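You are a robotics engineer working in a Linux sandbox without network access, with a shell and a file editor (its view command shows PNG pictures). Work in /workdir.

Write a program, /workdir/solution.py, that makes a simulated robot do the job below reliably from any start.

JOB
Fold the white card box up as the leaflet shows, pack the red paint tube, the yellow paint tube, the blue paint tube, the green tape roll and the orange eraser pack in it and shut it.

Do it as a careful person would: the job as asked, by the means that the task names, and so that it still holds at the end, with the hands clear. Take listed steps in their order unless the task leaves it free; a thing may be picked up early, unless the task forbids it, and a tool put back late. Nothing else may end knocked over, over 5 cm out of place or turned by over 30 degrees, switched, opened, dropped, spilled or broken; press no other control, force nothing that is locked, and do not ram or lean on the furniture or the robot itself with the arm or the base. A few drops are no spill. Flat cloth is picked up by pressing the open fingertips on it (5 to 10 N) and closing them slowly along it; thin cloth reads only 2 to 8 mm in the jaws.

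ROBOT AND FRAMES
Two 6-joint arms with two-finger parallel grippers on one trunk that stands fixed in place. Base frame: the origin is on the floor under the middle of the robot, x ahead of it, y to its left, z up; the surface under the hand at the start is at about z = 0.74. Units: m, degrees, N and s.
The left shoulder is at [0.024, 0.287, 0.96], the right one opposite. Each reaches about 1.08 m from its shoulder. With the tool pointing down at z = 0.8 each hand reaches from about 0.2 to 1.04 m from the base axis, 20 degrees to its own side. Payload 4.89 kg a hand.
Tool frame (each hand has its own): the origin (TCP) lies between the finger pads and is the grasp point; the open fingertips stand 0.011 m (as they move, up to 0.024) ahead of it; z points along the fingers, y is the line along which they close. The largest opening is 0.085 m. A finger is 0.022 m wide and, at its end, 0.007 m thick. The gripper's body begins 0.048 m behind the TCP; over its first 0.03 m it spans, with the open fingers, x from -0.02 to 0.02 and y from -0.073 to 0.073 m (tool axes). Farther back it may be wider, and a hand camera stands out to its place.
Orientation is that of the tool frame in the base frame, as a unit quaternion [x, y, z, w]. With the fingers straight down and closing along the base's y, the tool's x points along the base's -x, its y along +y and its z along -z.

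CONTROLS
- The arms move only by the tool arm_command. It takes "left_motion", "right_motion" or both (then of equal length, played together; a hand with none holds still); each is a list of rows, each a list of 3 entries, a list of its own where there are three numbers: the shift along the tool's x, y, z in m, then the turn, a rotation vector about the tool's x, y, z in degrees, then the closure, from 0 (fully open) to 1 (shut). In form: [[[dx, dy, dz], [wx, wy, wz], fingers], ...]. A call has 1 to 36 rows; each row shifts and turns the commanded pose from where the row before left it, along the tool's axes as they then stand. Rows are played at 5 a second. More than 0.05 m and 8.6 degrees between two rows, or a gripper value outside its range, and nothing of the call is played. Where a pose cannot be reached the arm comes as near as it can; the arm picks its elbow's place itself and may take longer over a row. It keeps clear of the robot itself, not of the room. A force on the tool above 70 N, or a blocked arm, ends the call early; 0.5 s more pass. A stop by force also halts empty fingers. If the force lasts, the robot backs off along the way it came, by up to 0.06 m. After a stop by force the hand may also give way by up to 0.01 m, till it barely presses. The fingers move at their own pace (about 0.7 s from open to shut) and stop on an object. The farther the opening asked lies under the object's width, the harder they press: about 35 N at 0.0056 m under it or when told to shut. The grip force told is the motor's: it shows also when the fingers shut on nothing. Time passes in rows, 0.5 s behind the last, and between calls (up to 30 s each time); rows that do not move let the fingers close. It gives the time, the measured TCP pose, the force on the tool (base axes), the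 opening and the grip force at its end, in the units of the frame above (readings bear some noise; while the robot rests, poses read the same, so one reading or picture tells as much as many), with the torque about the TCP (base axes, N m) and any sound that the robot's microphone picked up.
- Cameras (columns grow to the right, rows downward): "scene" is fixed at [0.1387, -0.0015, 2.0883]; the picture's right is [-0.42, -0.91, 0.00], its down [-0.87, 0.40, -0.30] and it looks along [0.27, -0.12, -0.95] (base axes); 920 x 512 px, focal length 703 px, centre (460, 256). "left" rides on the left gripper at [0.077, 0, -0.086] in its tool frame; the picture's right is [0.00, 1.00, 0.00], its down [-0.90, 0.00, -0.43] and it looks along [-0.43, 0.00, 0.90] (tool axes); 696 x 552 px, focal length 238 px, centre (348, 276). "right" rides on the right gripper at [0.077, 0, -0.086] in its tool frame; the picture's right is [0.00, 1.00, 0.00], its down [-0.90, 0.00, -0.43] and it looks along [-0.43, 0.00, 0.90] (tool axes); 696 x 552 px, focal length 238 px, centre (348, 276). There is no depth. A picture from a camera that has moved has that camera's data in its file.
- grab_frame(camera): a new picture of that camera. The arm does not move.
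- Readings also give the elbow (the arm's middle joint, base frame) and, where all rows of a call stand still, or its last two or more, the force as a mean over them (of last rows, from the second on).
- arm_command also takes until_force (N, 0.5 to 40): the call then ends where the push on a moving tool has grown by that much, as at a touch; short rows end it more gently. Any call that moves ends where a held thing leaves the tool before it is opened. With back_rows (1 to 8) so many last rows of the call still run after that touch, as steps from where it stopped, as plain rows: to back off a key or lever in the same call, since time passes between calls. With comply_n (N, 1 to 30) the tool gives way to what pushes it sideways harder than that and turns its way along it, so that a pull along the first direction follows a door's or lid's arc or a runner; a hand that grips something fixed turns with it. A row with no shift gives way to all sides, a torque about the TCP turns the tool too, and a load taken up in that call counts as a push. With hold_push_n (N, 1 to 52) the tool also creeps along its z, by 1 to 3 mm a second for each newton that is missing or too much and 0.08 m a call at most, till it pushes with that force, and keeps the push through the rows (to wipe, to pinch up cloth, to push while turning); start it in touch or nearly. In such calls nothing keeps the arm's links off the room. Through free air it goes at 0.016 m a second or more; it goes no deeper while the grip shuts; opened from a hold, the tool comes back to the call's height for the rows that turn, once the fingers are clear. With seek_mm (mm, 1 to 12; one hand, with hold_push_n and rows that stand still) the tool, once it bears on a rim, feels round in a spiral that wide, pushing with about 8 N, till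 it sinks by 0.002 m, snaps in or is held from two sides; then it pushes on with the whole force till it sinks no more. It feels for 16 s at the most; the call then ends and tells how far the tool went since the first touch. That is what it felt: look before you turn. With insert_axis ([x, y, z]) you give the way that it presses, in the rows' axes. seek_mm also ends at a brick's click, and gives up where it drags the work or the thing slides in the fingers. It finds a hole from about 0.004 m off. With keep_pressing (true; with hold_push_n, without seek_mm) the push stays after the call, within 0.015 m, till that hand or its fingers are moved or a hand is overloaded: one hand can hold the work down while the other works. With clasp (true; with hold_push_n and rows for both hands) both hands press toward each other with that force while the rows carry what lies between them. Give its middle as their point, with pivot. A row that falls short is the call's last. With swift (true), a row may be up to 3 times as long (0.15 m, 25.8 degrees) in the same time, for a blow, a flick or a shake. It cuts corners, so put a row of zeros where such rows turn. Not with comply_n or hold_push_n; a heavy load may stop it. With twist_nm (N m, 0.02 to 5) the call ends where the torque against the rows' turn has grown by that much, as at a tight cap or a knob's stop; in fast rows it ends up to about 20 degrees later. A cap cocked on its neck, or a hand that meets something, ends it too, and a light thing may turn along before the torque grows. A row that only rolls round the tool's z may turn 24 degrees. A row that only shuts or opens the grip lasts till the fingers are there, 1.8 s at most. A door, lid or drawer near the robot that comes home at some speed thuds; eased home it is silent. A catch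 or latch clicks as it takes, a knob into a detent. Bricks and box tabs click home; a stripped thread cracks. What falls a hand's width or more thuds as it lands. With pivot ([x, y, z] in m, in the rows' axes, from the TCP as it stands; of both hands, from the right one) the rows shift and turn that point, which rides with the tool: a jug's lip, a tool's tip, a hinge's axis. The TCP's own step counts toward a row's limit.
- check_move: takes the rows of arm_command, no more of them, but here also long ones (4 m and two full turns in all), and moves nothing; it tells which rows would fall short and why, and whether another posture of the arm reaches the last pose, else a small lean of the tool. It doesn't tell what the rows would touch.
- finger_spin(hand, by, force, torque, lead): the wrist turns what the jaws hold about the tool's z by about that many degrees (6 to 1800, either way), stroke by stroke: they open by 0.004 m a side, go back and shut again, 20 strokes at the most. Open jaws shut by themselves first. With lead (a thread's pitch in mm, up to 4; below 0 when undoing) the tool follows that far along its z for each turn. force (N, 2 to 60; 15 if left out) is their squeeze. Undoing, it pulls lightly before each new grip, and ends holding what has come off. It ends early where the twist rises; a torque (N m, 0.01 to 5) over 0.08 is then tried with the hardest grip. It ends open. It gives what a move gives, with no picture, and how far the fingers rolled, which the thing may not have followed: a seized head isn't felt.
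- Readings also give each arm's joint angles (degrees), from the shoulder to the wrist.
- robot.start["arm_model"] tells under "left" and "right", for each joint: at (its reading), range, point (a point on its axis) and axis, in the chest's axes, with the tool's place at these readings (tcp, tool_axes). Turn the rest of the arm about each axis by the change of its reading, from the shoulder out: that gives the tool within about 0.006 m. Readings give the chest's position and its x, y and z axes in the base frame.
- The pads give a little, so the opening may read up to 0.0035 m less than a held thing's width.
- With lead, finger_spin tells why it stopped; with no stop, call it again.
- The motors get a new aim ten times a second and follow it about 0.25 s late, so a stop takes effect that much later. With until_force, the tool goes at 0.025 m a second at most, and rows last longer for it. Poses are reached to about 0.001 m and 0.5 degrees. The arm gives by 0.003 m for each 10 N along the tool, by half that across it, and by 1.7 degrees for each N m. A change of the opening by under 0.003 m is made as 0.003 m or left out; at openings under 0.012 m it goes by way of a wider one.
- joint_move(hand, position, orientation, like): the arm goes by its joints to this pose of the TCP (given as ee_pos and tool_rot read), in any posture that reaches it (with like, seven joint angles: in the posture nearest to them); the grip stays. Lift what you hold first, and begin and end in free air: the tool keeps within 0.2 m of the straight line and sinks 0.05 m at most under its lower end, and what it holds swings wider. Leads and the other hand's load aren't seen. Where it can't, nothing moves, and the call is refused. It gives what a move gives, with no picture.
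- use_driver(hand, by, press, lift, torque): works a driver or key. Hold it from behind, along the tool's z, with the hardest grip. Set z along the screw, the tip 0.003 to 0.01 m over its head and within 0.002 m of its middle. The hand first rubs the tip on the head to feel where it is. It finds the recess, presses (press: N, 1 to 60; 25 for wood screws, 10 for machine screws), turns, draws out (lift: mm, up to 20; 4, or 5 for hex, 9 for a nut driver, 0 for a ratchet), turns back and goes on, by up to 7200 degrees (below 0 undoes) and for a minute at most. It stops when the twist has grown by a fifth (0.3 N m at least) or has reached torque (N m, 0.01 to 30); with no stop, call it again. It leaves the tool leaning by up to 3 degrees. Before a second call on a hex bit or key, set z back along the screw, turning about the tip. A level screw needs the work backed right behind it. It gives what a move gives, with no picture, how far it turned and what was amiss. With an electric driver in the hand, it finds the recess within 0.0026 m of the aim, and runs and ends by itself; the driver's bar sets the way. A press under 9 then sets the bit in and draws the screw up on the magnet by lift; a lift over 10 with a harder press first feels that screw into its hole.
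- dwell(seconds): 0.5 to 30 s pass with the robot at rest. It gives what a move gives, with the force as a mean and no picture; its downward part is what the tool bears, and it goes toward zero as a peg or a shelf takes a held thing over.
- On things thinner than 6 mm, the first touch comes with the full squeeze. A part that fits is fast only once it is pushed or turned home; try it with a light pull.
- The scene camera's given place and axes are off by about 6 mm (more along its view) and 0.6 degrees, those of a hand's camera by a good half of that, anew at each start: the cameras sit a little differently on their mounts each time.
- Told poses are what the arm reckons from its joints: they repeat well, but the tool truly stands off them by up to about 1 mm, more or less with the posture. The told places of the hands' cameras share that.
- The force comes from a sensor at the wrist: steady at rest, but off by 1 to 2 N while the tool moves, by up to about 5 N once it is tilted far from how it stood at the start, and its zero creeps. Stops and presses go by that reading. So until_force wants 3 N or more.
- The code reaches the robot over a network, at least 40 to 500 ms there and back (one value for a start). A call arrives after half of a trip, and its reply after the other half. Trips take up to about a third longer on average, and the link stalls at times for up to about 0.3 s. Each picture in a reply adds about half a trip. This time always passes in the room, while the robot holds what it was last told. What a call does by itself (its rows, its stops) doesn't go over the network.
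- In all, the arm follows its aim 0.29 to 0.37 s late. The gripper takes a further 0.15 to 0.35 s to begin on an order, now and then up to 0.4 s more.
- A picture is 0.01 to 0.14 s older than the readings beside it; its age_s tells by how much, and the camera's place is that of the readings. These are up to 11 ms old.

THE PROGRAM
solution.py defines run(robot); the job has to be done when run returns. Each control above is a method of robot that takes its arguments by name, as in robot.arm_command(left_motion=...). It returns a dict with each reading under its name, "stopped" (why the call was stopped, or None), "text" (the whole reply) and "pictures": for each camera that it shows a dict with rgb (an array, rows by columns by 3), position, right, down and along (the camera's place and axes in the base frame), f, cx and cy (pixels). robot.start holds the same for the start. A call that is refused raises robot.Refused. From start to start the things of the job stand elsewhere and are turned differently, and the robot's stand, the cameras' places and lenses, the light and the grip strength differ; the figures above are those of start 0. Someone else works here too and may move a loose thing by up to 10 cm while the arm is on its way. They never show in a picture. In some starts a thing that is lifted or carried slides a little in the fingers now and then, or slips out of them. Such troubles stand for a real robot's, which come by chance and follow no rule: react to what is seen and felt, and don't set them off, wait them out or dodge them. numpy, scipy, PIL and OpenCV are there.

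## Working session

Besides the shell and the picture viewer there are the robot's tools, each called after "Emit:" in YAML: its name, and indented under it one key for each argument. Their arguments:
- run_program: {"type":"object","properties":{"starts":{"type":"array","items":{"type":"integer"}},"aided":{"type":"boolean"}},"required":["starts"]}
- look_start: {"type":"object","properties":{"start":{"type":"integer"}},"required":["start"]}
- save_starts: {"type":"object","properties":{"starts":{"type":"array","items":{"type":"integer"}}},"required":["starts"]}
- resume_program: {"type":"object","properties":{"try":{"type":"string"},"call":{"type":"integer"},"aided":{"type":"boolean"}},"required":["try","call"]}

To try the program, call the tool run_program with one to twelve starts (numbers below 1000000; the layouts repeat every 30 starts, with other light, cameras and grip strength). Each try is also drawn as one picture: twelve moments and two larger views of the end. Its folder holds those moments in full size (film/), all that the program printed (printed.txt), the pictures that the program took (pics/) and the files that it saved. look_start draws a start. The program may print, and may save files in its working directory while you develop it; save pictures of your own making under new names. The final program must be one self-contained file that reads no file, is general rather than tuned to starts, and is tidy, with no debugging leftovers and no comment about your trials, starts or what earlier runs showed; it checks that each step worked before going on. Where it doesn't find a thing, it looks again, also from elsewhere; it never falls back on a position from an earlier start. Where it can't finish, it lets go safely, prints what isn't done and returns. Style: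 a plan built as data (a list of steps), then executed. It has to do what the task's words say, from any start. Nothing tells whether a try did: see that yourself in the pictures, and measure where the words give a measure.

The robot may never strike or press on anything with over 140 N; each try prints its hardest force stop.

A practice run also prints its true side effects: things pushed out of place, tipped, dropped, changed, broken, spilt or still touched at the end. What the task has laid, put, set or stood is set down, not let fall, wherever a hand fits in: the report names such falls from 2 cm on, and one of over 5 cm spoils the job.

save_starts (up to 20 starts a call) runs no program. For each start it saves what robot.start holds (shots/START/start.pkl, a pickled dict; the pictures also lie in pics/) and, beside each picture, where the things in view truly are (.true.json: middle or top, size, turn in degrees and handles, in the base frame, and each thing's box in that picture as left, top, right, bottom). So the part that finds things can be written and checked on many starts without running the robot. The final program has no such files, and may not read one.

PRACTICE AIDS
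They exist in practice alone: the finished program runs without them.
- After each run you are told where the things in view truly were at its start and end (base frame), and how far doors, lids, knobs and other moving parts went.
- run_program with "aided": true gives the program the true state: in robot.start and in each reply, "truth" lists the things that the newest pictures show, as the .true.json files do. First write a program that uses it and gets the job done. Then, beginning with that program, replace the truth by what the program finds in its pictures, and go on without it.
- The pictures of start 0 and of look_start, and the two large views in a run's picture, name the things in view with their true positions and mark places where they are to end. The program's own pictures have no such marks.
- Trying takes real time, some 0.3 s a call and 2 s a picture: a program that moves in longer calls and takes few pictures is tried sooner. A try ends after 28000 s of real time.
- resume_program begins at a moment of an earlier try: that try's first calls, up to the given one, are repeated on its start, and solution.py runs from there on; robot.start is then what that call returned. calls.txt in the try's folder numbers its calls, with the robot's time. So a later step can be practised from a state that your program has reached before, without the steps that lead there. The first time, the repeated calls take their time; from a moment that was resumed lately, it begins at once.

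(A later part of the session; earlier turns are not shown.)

```bash
cd /workdir; cat src/b_sight.py
```

```text
# ------------------------------------------------------------------------------------------ shapes

TABLE = 740.0
CARD = 3.0
WALL_TOP = 48.3
FRONT_MIDDLE = -66.0


def rim(corners, low=0.0, high=CARD, step=5.0):
    """Points along an edge of the box's right half (card to the left of the way) and their mirror
    images: x, y, the heights of the edge's foot and top, and the outward normal."""
    rows = []
    for a, b in zip(np.array(corners, float), np.array(corners[1:], float)):
        length, (dx, dy) = np.linalg.norm(b - a), unit(b - a)
        count = max(int((length - 4) / step), 1)
        rows += [(*(a + (b - a) * (2 + (length - 4) * (i + 0.5) / count) / length), low, high, dy, -dx)
                 for i in range(count)]
    return np.vstack([rows, np.array(rows) * (-1, 1, 1, 1, -1, 1)])


def mirrored(corners):
    return np.array([(x, y, 0) for x, y in corners] + [(-x, y, 0) for x, y in corners[::-1]], float)


def oblong(x0, x1, y0, y1):
    return np.array([(x0, y0, 0), (x1, y0, 0), (x1, y1, 0), (x0, y1, 0)], float)


FRONT_RIM = np.vstack([rim([(0, -164.3), (35, -164.3)]), rim([(37, -167.5), (69, -167.5)]),
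                       rim([(71, -164.3), (91, -164.3), (93, -128)])])
SIDE_RIM = np.vstack([rim([(99.5, -124.5), (130, -124.5), (139.5, -105), (139.5, -67)]),
                      rim([(141.5, -66), (141.5, 66)]), rim([(139.5, 67), (139.5, 98), (130, 118), (108, 118)])])
LID_RIM = np.vstack([rim([(129, 160), (129, 221), (93, 235.5)]), rim([(87, 242.5), (76, 278), (0, 278)])])
TRAY_RIM = np.vstack([rim([(0, -70.5), (92, -70.5)], 1.5, WALL_TOP), rim([(96, -60), (96, 62)], 1.5, 46.5)])
FLAT_RIMS = {"front": FRONT_RIM, "lid": LID_RIM, 1: SIDE_RIM[SIDE_RIM[:, 0] > 0], -1: SIDE_RIM[SIDE_RIM[:, 0] < 0]}
RIMS = {"blank": np.vstack(list(FLAT_RIMS.values())), "walls": TRAY_RIM}  #DEV
BLANK = mirrored([(92, -168), (96, -125), (140, -125), (142, 110), (129, 160), (129, 221), (90, 240), (76, 278)])
OPEN_BOX = mirrored([(98, -72), (98, 120), (129, 160), (129, 221), (90, 240), (76, 278)])


def patch(x0, x1, y0, y1, height, step=1.5):
    x, y = np.meshgrid(np.arange(x0, x1 + 0.1, step), np.arange(y0, y1 + 0.1, step))
    return np.column_stack([x.ravel(), y.ravel(), np.full(x.size, height)])


def ring(inner, outer, height):
    points = patch(-outer, outer, -outer, outer, height)
    radius = np.linalg.norm(points[:, :2], axis=1)
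    return points[(radius >= inner) & (radius <= outer)]


def tube_looks(colour):
    """A tube is a wedge that shows a black cap and a white label in a coloured frame."""
    flanks = [(x, side * (10.5 - 0.055 * x + d), 5 if x < -8 else 11)
              for x in range(-36, 21, 2) for side in (-1, 1) for d in (-1, 0, 1)]
    frame = np.vstack([flanks, patch(-37.5, -36, -12, 12, 5), patch(19.5, 21, -7.5, 7.5, 17)])
    label = np.vstack([patch(-30, -9, -5, 5, 11), patch(-7, 14, -5, 5, 17)])
    return [[(colour, frame), ("not " + colour, label), ("not table", label), ("dark", patch(33, 42, -4.5, 4.5, 11)),
             ("ground", patch(-40, 40, 20, 26, 4)), ("ground", patch(-40, 40, -26, -20, 4)),
             ("ground", patch(-56, -50, -18, 18, 4))]]


def eraser_looks():
    """The pack is orange, or white with glare and then told by its size on the bare table."""
    top = patch(-24, 24, -17, 17, 18)
    sides = [patch(*limits, 18) for limits in ((-24, 24, 20, 32), (-24, 24, -32, -20), (27, 39, -17, 17), (-39, -27, -17, 17))]
    return [[("orange", top), ("ground", ring(38, 46, 4))] + [("not orange", side) for side in sides],
            [("not green", top)] + [("pale", patch(-22, 22, y, y + 6, 18)) for y in (-16, 10)]
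            + [("table", side) for side in sides]]


def tape_looks():
    return [[("green", ring(15, 22, 18)), ("not green", np.vstack([ring(0, 10, 18), ring(26, 32, 18)]))]]


# `least` is the lowest score that counts as seen, `grip` the width under the jaws and `slot` the
# thing's place in the box: x, y and the turn of its length.
Thing = namedtuple("Thing", "looks least symmetry length width grip slot")
THINGS = {
    "red paint tube": Thing(tube_looks("red"), 0.14, 360, 87, 29, 22, (-60, 0, 90)),
    "yellow paint tube": Thing(tube_looks("yellow"), 0.14, 360, 87, 29, 22, (-29, 0, 90)),
    "blue paint tube": Thing(tube_looks("blue"), 0.14, 360, 87, 29, 22, (60, 0, 90)),
    "green tape roll": Thing(tape_looks(), 0.3, 0, 48, 48, 48, (15.5, 33, 0)),
    "orange eraser pack": Thing(eraser_looks(), 0.25, 180, 50, 36, 36, (15.5, -25, 0)),
}


def footprint(thing, place, margin=0.0):
    return place.world(oblong(-1, 1, -1, 1) * (thing.length / 2 + margin, thing.width / 2 + margin, 0))


# ------------------------------------------------------------------------------------------- sight

SHUT_FINGER = np.array([(-8, 20), (18, 20), (33, 35), (38, 68), (78, 77), (205, 134), (335, 210), (400, 300),
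                        (0, 300), (0, 170), (0, 170), (0, 150), (-8, 70)])
OPEN_FINGER = np.array([(82, 36), (118, 36), (142, 52), (182, 96), (240, 114), (285, 128), (355, 202), (400, 300),
                        (0, 300), (0, 170), (85, 170), (108, 150), (78, 84)])


def ramp(values, low, high):
    return np.clip((values - low) / (high - low), 0, 1)


def table_tint(rgb):
    """The commonest greyish green of a picture, as logarithms of red and of blue over green."""
    colour = cv2.blur(rgb.astype(np.float32), (5, 5)).reshape(-1, 3) + 4
    colour = colour[(colour[:, 1] > 80) & (colour[:, 1] < 200)]
    counts, reds, blues = np.histogram2d(*np.log(colour[:, ::2] / colour[:, 1:2]).T, 34, [(-0.3, 0.04), (-0.4, -0.06)])
    i, j = np.unravel_index(cv2.GaussianBlur(counts, (0, 0), 1.5).argmax(), counts.shape)
    return vec(reds[i:i + 2].mean(), blues[j:j + 2].mean())


class View:
    """A hand camera's picture, turned into maps of how much each pixel looks like this or that."""

    def __init__(self, picture, opening, tint, mount):
        self.told = 1000 * np.array(picture["position"]), np.column_stack([picture[k] for k in ("right", "down", "along")])
        self.focal, self.centre, self.mount = picture["f"], vec(picture["cx"], picture["cy"]) - 0.5, mount
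        self.seen = self._clear_of_fingers(picture["rgb"].shape[:2], opening)
        colour = (cv2.GaussianBlur(picture["rgb"].astype(np.float32), (0, 0), 0.6) + 4) / np.exp([tint[0], 0, tint[1]])
        red, blue = np.log(colour[..., 0] / colour[..., 1]), np.log(colour[..., 2] / colour[..., 1])
        cloth = (np.hypot(red, blue) < 0.05) & (colour[..., 1] > 70) & (self.seen > 0)
        colour /= np.median(colour[cloth]) if cloth.sum() > 3000 else np.percentile(colour[self.seen > 0], 75) / 1.65
        light = colour.mean(axis=2)
        strength = np.hypot(red - 0.11, blue - 0.12) * ramp(picture["rgb"].min(axis=2).astype(float), 245, 230)
        hue = np.degrees(np.arctan2(blue - 0.12, red - 0.11))

        def tinted(middle, spread, faint, full):
            return ramp(strength, faint, full) * ramp(abs(wrap(hue - middle)), spread + 12, spread) * ramp(light, 0.3, 0.45)

        layers = {"card": np.maximum(light - 1, 0) + 4.5 * np.maximum(light - colour[..., 1], 0),
                  "dark": ramp(light, 1.25, 0.6), "red": tinted(0, 22, 0.06, 0.25), "yellow": tinted(-88, 15, 0.06, 0.22),
                  "blue": tinted(105, 35, 0.08, 0.22), "green": tinted(-131, 15, 0.28, 0.42),
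                  "orange": tinted(-42, 24, 0.1, 0.3) * ramp(light, 0.7, 0.9)}
        layers["table"] = (ramp(cv2.blur(red + blue, (3, 3)), 0.19, 0.12) * ramp(np.hypot(red, blue), 0.24, 0.14)
                           * ramp(light, 0.35, 0.5) * ramp(light, 1.75, 1.55))
        layers["white"] = ramp(light, 1.2, 1.45) * ramp(strength, 0.3, 0.18) * (1 - layers["table"])
        layers["ground"] = np.minimum(layers["table"] + ramp(strength, 0.2, 0.12) * ramp(light, 0.6, 0.9), 1)
        layers["pale"] = np.maximum(layers["white"], layers["orange"])
        self.layers = {name: layer.astype(np.float32) for name, layer in layers.items()}

    def _clear_of_fingers(self, shape, opening):
        mask = np.ones(shape, np.float32)
        outline = SHUT_FINGER + (OPEN_FINGER - SHUT_FINGER) * opening / FULL_OPENING
        for side in (-1, 1):
            cv2.fillPoly(mask, [np.int32(self.centre + outline * (side, 1))], 0)
        return mask

    def camera(self):
        place, axes = self.told
        return place + axes @ self.mount[3:], axes @ Rotation.from_rotvec(self.mount[:3], degrees=True).as_matrix()

    def pixels(self, points):
        place, axes = self.camera()
        local = (points - place) @ axes
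        return self.centre + self.focal * local[..., :2] / np.maximum(local[..., 2:], 1e-3)

    def read(self, layer, points):
        """A map's values where a grid of points shows, and whether they show at all."""
        pixels = np.clip(self.pixels(points), -9, 9999).astype(np.float32)
        values, seen = (cv2.remap(image, pixels, None, cv2.INTER_LINEAR)
                        for image in (self.layers[layer.replace("not ", "")], self.seen))
        return (1 - values if layer.startswith("not ") else values), seen > 0.99


def chart(views, layer, grid, unseen):
    """A map over a grid of points, from all views; the nearer view counts for more."""
    total, weights = np.full(grid.shape[:2], unseen * 1e-6), np.full(grid.shape[:2], 1e-6)
    for view in views:
        values, seen = view.read(layer, grid)
        weight = seen * (400 / np.linalg.norm(grid - view.camera()[0], axis=2)) ** 6
        total, weights = total + weight * values, weights + weight
    return (total / weights).astype(np.float32)


def grid_round(middle, reach, step, height=0.0):
    cells = np.round(np.broadcast_to(reach, 2) / step)
    x, y = np.meshgrid(*(middle[i] + step * np.arange(-cells[i], cells[i] + 1) for i in (0, 1)), indexing="ij")
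    return np.dstack([x, y, np.full_like(x, TABLE + height)])


def search(views, parts, middle, reach, step, yaws, unseen=0.3, clutter=None):
    """The best match near `middle` of a shape whose parts each should show on one map, and its score.

    A match on the `clutter`, a set of points, counts for much less."""
    margin = int(max(np.linalg.norm(points[:, :2], axis=1).max() for _, points in parts) / step) + 1
    places = grid_round(middle, reach, step)
    wide = (np.array(places.shape[:2]) // 2 + margin) * step
    charts = {key: chart(views, key[0], grid_round(middle, wide, step, key[1]), unseen)
              for key in {(layer, height) for layer, points in parts for height in points[:, 2]}}

    def mean_over(layer, points, yaw):
        total, cells = 0.0, np.round(points @ turn(UP, yaw)[:2].T / step).astype(int) + margin
        for height in set(points[:, 2]):
            stencil = np.zeros((2 * margin + 1,) * 2, np.float32)
            np.add.at(stencil, tuple(cells[points[:, 2] == height].T), 1 / len(points))
            total = total + cv2.matchTemplate(charts[layer, height], stencil, cv2.TM_CCORR)
        return total

    best, likely = (0.0, None), 1 if clutter is None else np.where(KDTree(clutter).query(places)[0] < 8, 0.35, 1)
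    for yaw in yaws:
        score = likely * np.prod([mean_over(*part, yaw) for part in parts], axis=0)
        if score.max() > best[0]:
            best = float(score.max()), Frame(places[np.unravel_index(score.argmax(), score.shape)], yaw)
    return best


def find_thing(views, thing, middle, reach, clutter=None):
    """Where a thing lies, or None."""
    found = [(thing.least, None)]
    for parts in thing.looks:
        _, rough = search(views, parts, middle, reach, 3.0, range(0, thing.symmetry or 1, 10), clutter=clutter)
        if rough:
            yaws = rough.yaw + np.arange(-10, 11, 2) if thing.symmetry else [0]
            found.append(search(views, parts, rough.origin, 6, 1.0, yaws, clutter=clutter))
    DEV["score"] = max([0] + [match[0] for match in found[1:]])  #DEV
    return max(found, key=lambda match: match[0])[1]


def rim_points(view, rims, box):
    """The rims in the base frame: their foot where the camera sees the outer face, else their top."""
    outward = np.column_stack([rims[:, 4:], np.zeros(len(rims))])
    facing = np.sum((box.local(view.camera()[0])[:2] - rims[:, :2]) * rims[:, 4:], axis=1) > 0
    return np.column_stack([rims[:, :2], np.where(facing, rims[:, 2], rims[:, 3])]), outward


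def find_edges(view, rims, box, reach):
    """Where the card ends near each rim point: the points, their normals and the pixels found."""
    points, outward = rim_points(view, rims, box)
    offsets = np.arange(-reach - 4, reach + 4.1, 0.5)
    lines = box.world(points[:, None] + offsets[:, None] * outward[:, None])
    (card, seen), (table, _), (white, _), (dark, _) = (view.read(layer, lines) for layer in ("card", "table", "white", "dark"))
    card = cv2.GaussianBlur(np.minimum(card, 1.5) + 0.6 * (1 - table), (0, 0), 1.2, sigmaY=0.01)
    inside, outside = np.s_[:, :-16], np.s_[:, 16:]
    border = ((table[inside] < 0.5) & ((table[outside] > 0.6) | (dark[inside] < 0.35) & (dark[outside] > 0.8))
              | (white[inside] > 0.8) & (card[outside] < 1.1))
    fall = (card[:, 6:-10] - card[:, 10:-6]) * border * seen[inside] * seen[outside]
    weights = np.maximum(fall - 0.6 * fall.max(axis=1, keepdims=True), 0)
    weights *= abs(np.arange(fall.shape[1]) - fall.argmax(axis=1)[:, None]) < 5
    good = fall.max(axis=1) > 0.2
    shift = (weights[good] @ offsets[8:-8]) / weights[good].sum(axis=1)
    return points[good], outward[good], view.pixels(box.world(points[good] + shift[:, None] * outward[good]))


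def edge_errors(view, box, edges):
    """How far each edge that was found lies outside its rim, in mm."""
    points, outward, pixels = edges
    place, axes = view.camera()
    rays = np.column_stack([(pixels - view.centre) / view.focal, np.ones(len(pixels))]) @ axes.T
    hits = place + rays * ((TABLE + points[:, 2:] - place[2]) / rays[:, 2:])
    return np.sum((box.local(hits) - points) * outward, axis=1)


# How firmly the fit holds to zero the edges' common outward shift and a camera's turn and shift.
STIFFNESS = vec(1, 4, 4, 8, 0.4, 0.4, 0.2)


def fit_box(views, rims, box, mount=None):
    """The box's place that fits the edges near a rough one, or None. A `mount` is corrected with it."""
    def placed(values):
        if mount is not None:
            mount[:] = values[4:]
        return Frame(vec(*values[:2], TABLE), values[2])

    def errors(values):
        box = placed(values)
        return np.concatenate([edge_errors(view, box, found) - values[3] for view, found in zip(views, edges)]
                              + [values[3:] * STIFFNESS[:len(values) - 3]])

    values = np.r_[box.origin[:2], box.yaw, 0, [] if mount is None else mount]
    for reach in (12, 6, 3):
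        edges = [find_edges(view, rims, placed(values), reach) for view in views]
        values = least_squares(errors, values, loss="cauchy", f_scale=reach / 4).x
    box = placed(values)
    held, bare = [], []
    for view, found in zip(views, edges):
        points, outward, _ = (part[abs(edge_errors(view, box, found) - values[3]) < 1.5] for part in found)
        held.append(np.column_stack([outward[:, :2], np.cross(points, outward)[:, 2] / 100]))
        points, outward = rim_points(view, rims, box)
        table, seen = view.read("table", box.world(points - 8 * outward)[None])
        bare += list(table[seen] > 0.5)
    held = np.vstack(held)
    DEV["fit"] = "n%d/%d eig%.0f bare%.2f bloat%.2f rms%.2f" % (len(held), len(bare), np.linalg.eigvalsh(held.T @ held)[0], np.mean(bare + [0]), values[3], 1.48 * np.median(abs(errors(values))))  #DEV
    return box if np.linalg.eigvalsh(held.T @ held)[0] > 3 and np.mean(bare) < 0.12 else None


def find_box(views, rims, middle, reach, yaws):
    """Where the box is, looked for far round `middle`, or None."""
    parts = []
    for some, card in ((rims[rims[:, 3] == CARD], "white"), (rims[rims[:, 3] > CARD], "not table")):
        parts += [(layer, np.vstack([np.c_[some[:, :2] + side * d * some[:, 4:], some[:, 3]] for d in (4, 8, 12)]))
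                  for layer, side in ((card, -1), ("table", 1)) if len(some)]
    _, rough = search(views, parts, middle, reach, 4.0, yaws, 0.5)
    DEV["rough"] = _, rough  #DEV
    return rough and fit_box(views, rims, rough)


def stamp(mask, grid, outline):
    """Marks a polygon of base-frame points on a mask that lies over `grid`."""
    cells = (outline[:, :2] - grid[0, 0, :2]) / (grid[1, 0, 0] - grid[0, 0, 0])
    cv2.fillPoly(mask, [np.int32(np.round(cells[:, ::-1]))], 1)


def find_room(views, box):
    """The near right and far left corners of the stretch of table that bears only the blank and small
    things, and the points round it where something bulky shows."""
    grid = grid_round(box.origin, 650, 4.0)
    tables, seen = np.swapaxes([view.read("table", grid) for view in views], 0, 1)
    free = np.max(tables * seen, axis=0)
    blank = np.zeros(free.shape, np.uint8)
    stamp(blank, grid, box.world(BLANK))
    taken = (cv2.blur(free, (3, 3)) < 0.5) & (cv2.dilate(blank, np.ones((7, 7))) == 0)
    _, labels, stats, _ = cv2.connectedComponentsWithStats(taken.astype(np.uint8))
    taken &= stats[labels, cv2.CC_STAT_AREA] * 16 > 7000
    middle = len(grid) // 2
    runs = np.column_stack([taken[:, middle::-1].argmax(axis=1), taken[:, middle:].argmax(axis=1)])
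    near, far = np.minimum.accumulate(runs[middle::-1]), np.minimum.accumulate(runs[middle:])
    spans = np.minimum(near[:, None], far[None])
    areas = spans.sum(axis=2) * np.add.outer(range(len(near)), range(len(far))) ** 2
    i, j = np.unravel_index(areas.argmax(), areas.shape)
    limits = middle + np.array([[-i, 1 - spans[i, j, 0]], [j, spans[i, j, 1] - 1]])
    DEV["taken"] = taken, limits  #DEV
    bulky = cv2.morphologyEx(np.uint8(taken & seen.any(axis=0)), cv2.MORPH_OPEN, np.ones((10, 10)))
    return grid[limits[:, 0], limits[:, 1], :2], grid[bulky > 0]
```

```bash
cd /workdir; sed -n 1,400p src/c_job.py
```

```text
# --------------------------------------------------------------------------------------------- job

HALF_CARD = CARD / 2
ARM_STIFFNESS = 3.0
BACK_HINGE = 69.0
BACK_LENGTH, LID_LENGTH, FLAP_LENGTH = 44.8, 128.2, 36.0
LID_UPRIGHT, LID_OPEN = (62.0, 90.0), (47.0, 62.0)
SHAPE_MIDDLE = 104.0

# Pairs of fingertip places and camera headings from which the hands overlook the table.
LOOKOUTS = [{"left": ((560, 280, 1070), 90), "right": ((560, -190, 1070), -90)},
            {"left": ((620, 180, 1040), 170), "right": ((620, -160, 1040), -170)},
            {"left": ((480, 330, 1000), 60), "right": ((480, -280, 1000), -60)}]


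def along_lid(slopes, distance):
    """The y and z of a point that far along the lid, for these slopes of back wall and lid."""
    return vec(BACK_HINGE, HALF_CARD) + BACK_LENGTH * level(slopes[0])[:2] + distance * level(slopes[1])[:2]


class Crease:
    """A crease whose panel lies towards `out`, and a shut hand that works on it from outside."""

    def __init__(self, hinge, out, camera):
        self.hinge, self.out, self.upright = hinge, out, upright(camera)
        self.nose = -(self.upright.T @ out)[:2] * (HALF_TIP, FINGER)

    def corner(self, reach, height, lean=0.0):
        """The fingertips' inner corner stands this far out from the crease and over it."""
        axes = turn(np.cross(UP, self.out), lean) @ self.upright
        return way(self.hinge + reach * self.out + height * UP, axes, 0.0, self.nose)

    def on_panel(self, angle, radius, lean):
        return self.corner(radius * cos(angle) + HALF_CARD * sin(angle),
                           radius * sin(angle) - HALF_CARD * cos(angle), lean)

    def carrying(self, angle, length):
        """The panel's far edge rides on the finger's flank; once the panel is steep, the fingertips are behind it."""
        lean = np.interp(angle, (10, 70), (0, 20))
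        flank = max(angle, 90 - lean)
        return self.corner(length * cos(angle) - 18 * cos(flank), length * sin(angle) - 18 * sin(flank), lean)


class Job:
    """The steps of the job, and what is known of the table while they are done."""

    def __init__(self, robot):
        self.robot, self.arms = robot, Arms(robot)
        self.mounts, self.tints = {hand: np.zeros(6) for hand in HANDS}, {}
        self.rims = dict(FLAT_RIMS)
        self.box = self.room = self.clutter = self.sides = self.holding = self.pinching = self.carrying = None
        self.places, self.ceiling = {}, 130.0
        DEV["job"] = self  #DEV

    # ----- looking

    def look(self, hand):
        self.arms.wait(0.5)
        picture = self.robot.grab_frame(camera=hand)["pictures"][hand]
        if hand not in self.tints:
            self.tints[hand] = table_tint(picture["rgb"])
        return View(picture, self.arms.width(hand), self.tints[hand], self.mounts[hand])

    def outline(self):
        return np.vstack(list(self.rims.values()))

    def lookouts(self):
        """Yields the hands' pictures from more and more places over the table."""
        views = []
        for lookout in LOOKOUTS:
            self.fly({hand: way(vec(*place), upright(level(camera))) for hand, (place, camera) in lookout.items()})
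            views += [self.look(hand) for hand in HANDS]
            yield views

    def find_blank(self):
        for views in self.lookouts():
            self.box = find_box(views, self.outline(), vec(580, 0), 320, range(0, 360, 4))
            if self.box:
                self.room, self.clutter = find_room(views, self.box)
                note("room", self.room.ravel()); note_box()  #DEV
                return
        raise Setback("the blank is not found")

    def find_things(self, names):
        """Looks for things all over the table and tells which ones it did not find."""
        missing = list(names)
        for views in self.lookouts():
            for name in list(missing):
                place = find_thing(views, THINGS[name], self.room.mean(axis=0), np.ptp(self.room, axis=0) / 2 + 120, self.clutter)
                note_thing(name, place)  #DEV
                if place:
                    self.places[name] = place
                    missing.remove(name)
            if not missing:
                break
        return missing

    def find_in_box(self, names):
        """Looks into the box from up to three sides, since glare may hide a thing. Tells what it did not find."""
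        missing = list(names)
        self.overlook("left")
        for x, y in ((0, -1), (-1, -0.5), (1, -1)):
            camera = unit(self.box.along(x, y))
            self.arms.travel({"left": way(self.box.at(0, 0, 125) - 20 * camera, upright(camera))})
            view = self.look("left")
            for name in list(missing):
                place = find_thing([view], THINGS[name], self.box.origin, 85)
                note_thing(name, place)  #DEV
                if place and self.in_box(place):
                    self.places[name] = place
                    missing.remove(name)
            if not missing:
                break
        return missing

    def sight_box(self, view):
        """Takes the box's place anew from a picture, and tells by how much it had changed."""
        before = self.box
        box = fit_box([view], self.outline(), before) or find_box([view], self.outline(), before.origin, 130,
                                                                  before.yaw + np.arange(-60, 61, 4))
        note("sight", DEV["fit"])  #DEV
        require(box, "the box is not where it was")
        self.box = box
        note_box()  #DEV
        return box.gap(before, 100)

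    def overlook(self, hand):
        """One hand looks down on the box while the other one keeps out of the way."""
        spot = self.box.at(0, 0, max(170, self.ceiling - 15))
        home = unit(SHOULDER[hand] - spot * (1, 1, 0))
        self.fly({hand: way(spot - 60 * home, upright(home)), other(hand): self.aside(other(hand))})
        self.sight_box(self.look(hand))

    def calibrate(self, hand):
        """Learns how a camera sits on its hand from pictures of the blank with the wrist turned three ways."""
        views = []
        for y, height, twist in ((-10, 190, -80), (50, 130, 0), (110, 190, 80)):
            spot = self.box.at(0, y, height)
            camera = level(heading(SHOULDER[hand] - spot) + twist * own_side(hand)[1])
            self.fly({hand: way(spot, upright(camera)), other(hand): self.aside(other(hand))})
            views.append(self.look(hand))
        box = fit_box(views, self.outline(), self.box, self.mounts[hand])
        note("mount", hand, np.round(self.mounts[hand], 2).tolist(), DEV["fit"])  #DEV
        singles = [box and fit_box([view], self.outline(), box) for view in views]
        if not all(single and single.gap(box, 100) < 1.5 for single in singles):
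            self.mounts[hand][:] = 0
            raise Setback("the pictures of the blank disagree")
        self.box = box
        note_box()  #DEV

    # ----- moving about

    def aside(self, hand):
        return way(vec(450, 0, TABLE + 260) + 400 * own_side(hand), upright(-AHEAD))

    def raised(self, waypoint):
        lack = TABLE + self.ceiling - waypoint.place[2]
        return shifted(waypoint, lack * UP) if lack > 10 else waypoint

    def rise(self, hands=HANDS):
        """Lifts the hands straight off whatever they work on."""
        paths = {hand: [self.raised(aim)] for hand, aim in self.arms.aimed.items()
                 if hand in hands and self.raised(aim) is not aim}
        if self.holding and self.holding[0] in hands:
            self.holding = None
        if paths:
            self.arms.move(paths, loaded=True)

    def fly(self, goals):
        """Takes hands to their goals high enough to clear the box."""
        self.rise(goals)
        self.arms.move({hand: self.arms.route(hand, self.raised(goal)) + [goal] for hand, goal in goals.items()})

    def hold(self, hand, spot, away, lean, brace, ready):
        """`hand` presses the card down at a spot of the box; the other one goes to `ready()` and looks.

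        The holding hand leans `away`, with its camera on top if the wrist can turn that way, and
        pushes sideways with the force `brace`, against what the other hand is going to do. A hand
        that has the lid keeps it, and with it the box in its place."""
        arms, worker = self.arms, other(hand)

        def over(height):
            point = self.box.at(*spot) + height * UP
            axes = leaning(away, lean, -away)
            return touch(point, axes if abs(roll(hand, point, axes)) < ROLL_LIMIT else leaning(away, lean, away), -UP)

        if self.holding == (hand, spot):
            self.fly({worker: ready()})
            return
        if self.pinching:
            self.fly({hand: over(110)})
        else:
            for _ in range(3):
                self.fly({hand: over(110), worker: ready()})
                if self.sight_box(self.look(worker)) < 8:
                    break
        arms.move({hand: [over(10)]})
        arms.move({hand: [over(-12)]}, speed=30)
        self.holding = hand, spot
        require(arms.force(hand)[2] > 15, "the holding hand met no card")
        arms.move({hand: [shifted(arms.aimed[hand], (arms.force(hand) + brace) * (1, 1, 0) / ARM_STIFFNESS)]}, loaded=True)
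        note("hold", hand, tip(hand))  #DEV
        require(self.pinching or self.sight_box(self.look(worker)) < 8, "the box slid away from the holding hand")

    def let_go(self):
        """Sets down what a hand still holds, opens the fingers a little and lifts both hands clear."""
        arms = self.arms
        if self.pinching and not self.holding:
            self.rise([other(self.pinching)])
            arms.attempt({self.pinching: [self.on_lid(self.pinching, LID_OPEN, -14)]}, speed=80)
        for hand in HANDS:
            if arms.width(hand) > 1 and arms.aimed[hand].opening < arms.width(hand) - 1:
                if hand == self.carrying:
                    arms.attempt({hand: [shifted(arms.here(hand), (TABLE + 2 - arms.tip(hand)[2]) * UP)]}, until_force=4)
                arms.attempt({hand: [arms.here(hand)._replace(opening=arms.width(hand) + 10)] * 5})
        self.carrying = self.pinching = None
        for hand in sorted(HANDS, key=lambda hand: -arms.tip(hand)[2]):
            arms.attempt({hand: [self.raised(arms.aimed[hand])]}, loaded=True)
        self.holding = None

    def lean_for(self, hand, away):
        """The direction nearest to `away` in which a hand can lean without getting in the other's way."""
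        side = heading(own_side(hand))
        return level(side + np.clip(wrap(heading(away) - side), -45, 45))

    # ----- making room

    def cramped(self, box, sides, front):
        """By how much the table or the free room falls short for folding these parts at this place."""
        on_table, clear = [(x, y, 0) for x in (-96, 96) for y in (-69, 69)], list(BLANK + (0, 0, 0))
        for side in sides:
            on_table += [(side * 158, y, 0) for y in (-10, 10)]
            clear += [(side * x, y, 0) for x, span in ((255, 45), (205, 135)) for y in (-span, span)]
        if front:
            on_table += [(x, -176, 0) for x in (-12, 12)]
            clear += [(x, -255, 0) for x in (-70, 70)]
        near = np.maximum(self.room[0], (320, -np.inf))
        return max(0, (near - box.world(on_table)[:, :2]).max(), (box.world(clear)[:, :2] + 12 - self.room[1]).max())

    def working_place(self):
        """The nearest place where the blank has room for all its folds."""
        places = [Frame(origin, self.box.yaw) for origin in grid_round(self.box.origin, 150, 6.0).reshape(-1, 3)]
        return min(places, key=lambda box: 30 * self.cramped(box, (-1, 1), True) + box.gap(self.box, 0))

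    def lid_place(self):
        """Where both hands can work on the lid: at the table's near edge, with the lid pointing away."""
        (near, right), (far, left) = self.room
        return Frame(vec(max(near + 85, min(far - 380, 450)), np.clip(-50, right + 200, left - 230), TABLE), -90)

    def way_to_lid_place(self, box):
        """The tray's places from `box` on: it slides over, then turns about the middle of its outline."""
        goal = self.lid_place()
        yaws = np.linspace(box.yaw, box.yaw + wrap(goal.yaw - box.yaw), 13)
        places = [Frame(goal.at(0, SHAPE_MIDDLE) - turn(UP, yaw) @ vec(0, SHAPE_MIDDLE, 0), yaw) for yaw in yaws]
        return [Frame(origin, box.yaw) for origin in np.linspace(box.origin, places[0].origin, 8)] + places[1:]

    def outlines_to_come(self):
        """Where the box and the hands that fold it still have to go."""
        work, outlines = self.box, [self.lid_place().world(oblong(-180, 180, -200, 600))]
        if "front" in self.rims:
            work = self.working_place()
            outlines += [Frame(origin, work.yaw).world(outline) for origin in np.linspace(self.box.origin, work.origin, 12)
                         for outline in (BLANK, oblong(-176, 176, -14, 14), oblong(-40, 40, -200, 0))]
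        return outlines + [box.world(OPEN_BOX) for box in self.way_to_lid_place(work)]

    def clear_way(self):
        """Sets aside the things that lie on the blank or in the way of the folding."""
        missing = self.find_things(THINGS)
        require(not missing, "not found: " + ", ".join(missing))
        grid = grid_round(self.room.mean(axis=0), (self.room[1] - self.room[0]) / 2, 3.0)
        busy = np.zeros(grid.shape[:2], np.uint8)
        for outline in self.outlines_to_come():
            stamp(busy, grid, outline)
        for name in list(self.places):
            masks = {key: np.zeros_like(busy) for key in self.places}
            for key, place in self.places.items():
                stamp(masks[key], grid, footprint(THINGS[key], place, 6))
            if (masks.pop(name) & busy).any():
                free = np.pad(1 - np.max([busy, *masks.values()], axis=0), 1)
                clearance = 3.0 * cv2.distanceTransform(free, cv2.DIST_L2, 5)[1:-1, 1:-1]
                cost = np.linalg.norm(grid - self.places[name].origin, axis=2) - 30 * np.minimum(clearance, 62)
                spot = grid[np.unravel_index(cost.argmin(), cost.shape)]
                hand = self.hand_for((spot + self.places[name].origin) / 2)
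                yaw = self.pick(hand, name)
                self.put(hand, name, Frame(spot, yaw))

    def drag(self, hand, spot, along, goals):
        """Pinches a standing wall that runs `along` at a spot of the box, and slides the box through `goals`."""
        arms = self.arms

        def pinching(box, height=0.0, opening=5.0):
            return way(box.at(*spot) + height * UP, upright(box.along(*along)), opening)

        self.fly({hand: pinching(self.box, 110, 28), other(hand): self.aside(other(hand))})
        self.sight_box(self.look(hand))
        arms.move({hand: [pinching(self.box, 30, 28)]})
        require(not arms.attempt({hand: [pinching(self.box, 0, 28)]}, until_force=5), "a finger landed on the wall")
        arms.move({hand: [pinching(self.box, 0, 0 if "front" in self.rims else 5)] * 6})
        note("pinch", tip(hand))  #DEV
        require(arms.width(hand) > 1, "the wall is not between the fingers")
        opening = arms.aimed[hand].opening
        arms.move({hand: [pinching(box, 0, opening) for box in goals(self.box)]}, speed=90, spin=25, loaded=True)
        self.box = goals(self.box)[-1]
        arms.move({hand: [pinching(self.box, 0, 28)] * 5 + [pinching(self.box, 110, 28)]}, loaded=True)
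        self.sight_box(self.look(hand))

    def shift_blank(self):
        """Pulls the blank by its standing side to where the other folds have room."""
        if self.cramped(self.box, (-1, 1), True) > 3:
            side, goal = self.sides[0], self.working_place()
            if goal.gap(self.box, 0) > 3:
                hand = self.side_hand(side)
                along = min(((0, 1), (0, -1)), key=lambda d: abs(roll(hand, self.box.origin, upright(self.box.along(*d)))))
                self.drag(hand, (side * 95.5, 0, 30), along, lambda box: [Frame(goal.origin, box.yaw)])
                require(self.box.gap(goal, 0) < 15, "the blank did not follow the hand")

    def square_up(self):
        """Slides the tray by its front wall to the place for the lid's folds."""
        def twist(choice):
            return max(abs(roll(choice[0], box.at(0, FRONT_MIDDLE), upright(box.along(choice[1], 0))))
                       for box in self.way_to_lid_place(self.box))

        hand, camera = min(((hand, camera) for hand in HANDS for camera in (-1, 1)), key=twist)
        self.drag(hand, (0, FRONT_MIDDLE, 30), (camera, 0), self.way_to_lid_place)
        require(self.box.gap(self.lid_place(), 100) < 25, "the tray did not follow the hand")

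    # ----- folding

    def feel_edge(self, hand, crease, length):
        """Slides a fingertip over the table against a panel's edge and corrects the crease's place by it."""
        arms = self.arms
        arms.move({hand: arms.route(hand, crease.corner(length + 7, 90)) + [crease.corner(length + 7, 5)]})
        path = [crease.corner(length + 6, -2)]
        for reach in length - np.arange(3.5, 13, 3):
            arms.move({hand: path + [crease.corner(reach, -2)]}, speed=20, loaded=not path)
            path = []
            note("feel", round(length - reach, 1), tip(hand))  #DEV
            if arms.force(hand) @ crease.out > 5:
                crease.hinge = crease.hinge + crease.out * (crease.out @ (arms.pose(hand)[0] - crease.corner(length, -2).place))
                note("hinge", self.box.local(crease.hinge))  #DEV
                return True
        return False

    def lift_edge(self, hand, crease, length, preloads, angle=28):
        """Presses a fingertip against a flat panel's edge and lifts it by friction. Tells whether it met the edge."""
        for _ in range(3):
            if not self.feel_edge(hand, crease, length):
                return False
            arc = [crease.on_panel(*point) for point in np.linspace((0, length - preloads[0], 0), (angle, length - preloads[1], 9), 7)]
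            self.arms.move({hand: [crease.corner(length - preloads[0], -2)] * 2 + arc[1:]}, speed=20, loaded=True)
            note("first", tip(hand)); note_box()  #DEV
            if self.arms.force(hand) @ crease.out > 2.5:
                return True
        raise Setback("the edge slips off the finger")

    def pry(self, hand, crease, length):
        """Raises a flat panel by its edge: a first lift leaves it ajar, a second one gets under it."""
        arms = self.arms
        if self.lift_edge(hand, crease, length, (6.5, 6.5)):
            arms.move({hand: [crease.on_panel(28, length + 4, 9), crease.corner(length + 5, 1)]}, speed=30, loaded=True)
        arc = [crease.on_panel(angle, length - 4, min(angle, 20)) for angle in range(3, 46, 3)]
        arms.move({hand: [crease.corner(length + 3, -2)] + [crease.corner(length - 4, -2)] * 2 + arc}, speed=25)
        note("second", tip(hand)); note_box()  #DEV

    def overfold(self, hand, crease, radius, angle):
        """Bends a raised panel so far that it springs back to where it should stand."""
        arms = self.arms
        arc = [crease.on_panel(a, radius, np.clip(160 - a, 0, 20)) for a in np.linspace(70, angle, 12)]
        arms.move({hand: arc}, speed=40, loaded=True)
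        pushed = arms.steady_force(hand, 6)
        note("over", tip(hand)); note_box()  #DEV
        arms.move({hand: arc[::-2] + [crease.on_panel(55, radius + 25, 20), crease.corner(radius + 15, 75, 10)]},
                  speed=60, loaded=True)
        resistance = (pushed - arms.steady_force(hand)) @ (sin(angle) * crease.out - cos(angle) * UP)
        note("resistance", round(resistance, 1)); note_box()  #DEV
        require(resistance > 1.2, "the panel slipped off the finger")

    def side_hand(self, side):
        out = self.box.along(side, 0)
        hand = self.hand_for(self.box.origin + out)
        return hand if abs(roll(hand, self.box.at(side * 120, 0), upright(out))) < ROLL_LIMIT else other(hand)

    def hold_floor(self, side, ready):
        holder = other(self.side_hand(side))
        self.hold(holder, (-side * 25, 0, CARD), self.lean_for(holder, self.box.along(-side, 0)), 35,
                  self.box.along(5 * side, 0), ready)

    def raise_side(self, order):
        """Stands a side up; the one with more room comes first."""
        self.sides = self.sides or sorted((1, -1), key=lambda side: self.cramped(self.box, [side], False))
        side = self.sides[order]
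        hand = self.side_hand(side)

        def crease():
            return Crease(self.box.at(side * 96.5, 0, HALF_CARD), self.box.along(side, 0), self.box.along(side, 0))

        self.hold_floor(side, lambda: crease().corner(20, 140))
        self.rims.pop(side, None)
```

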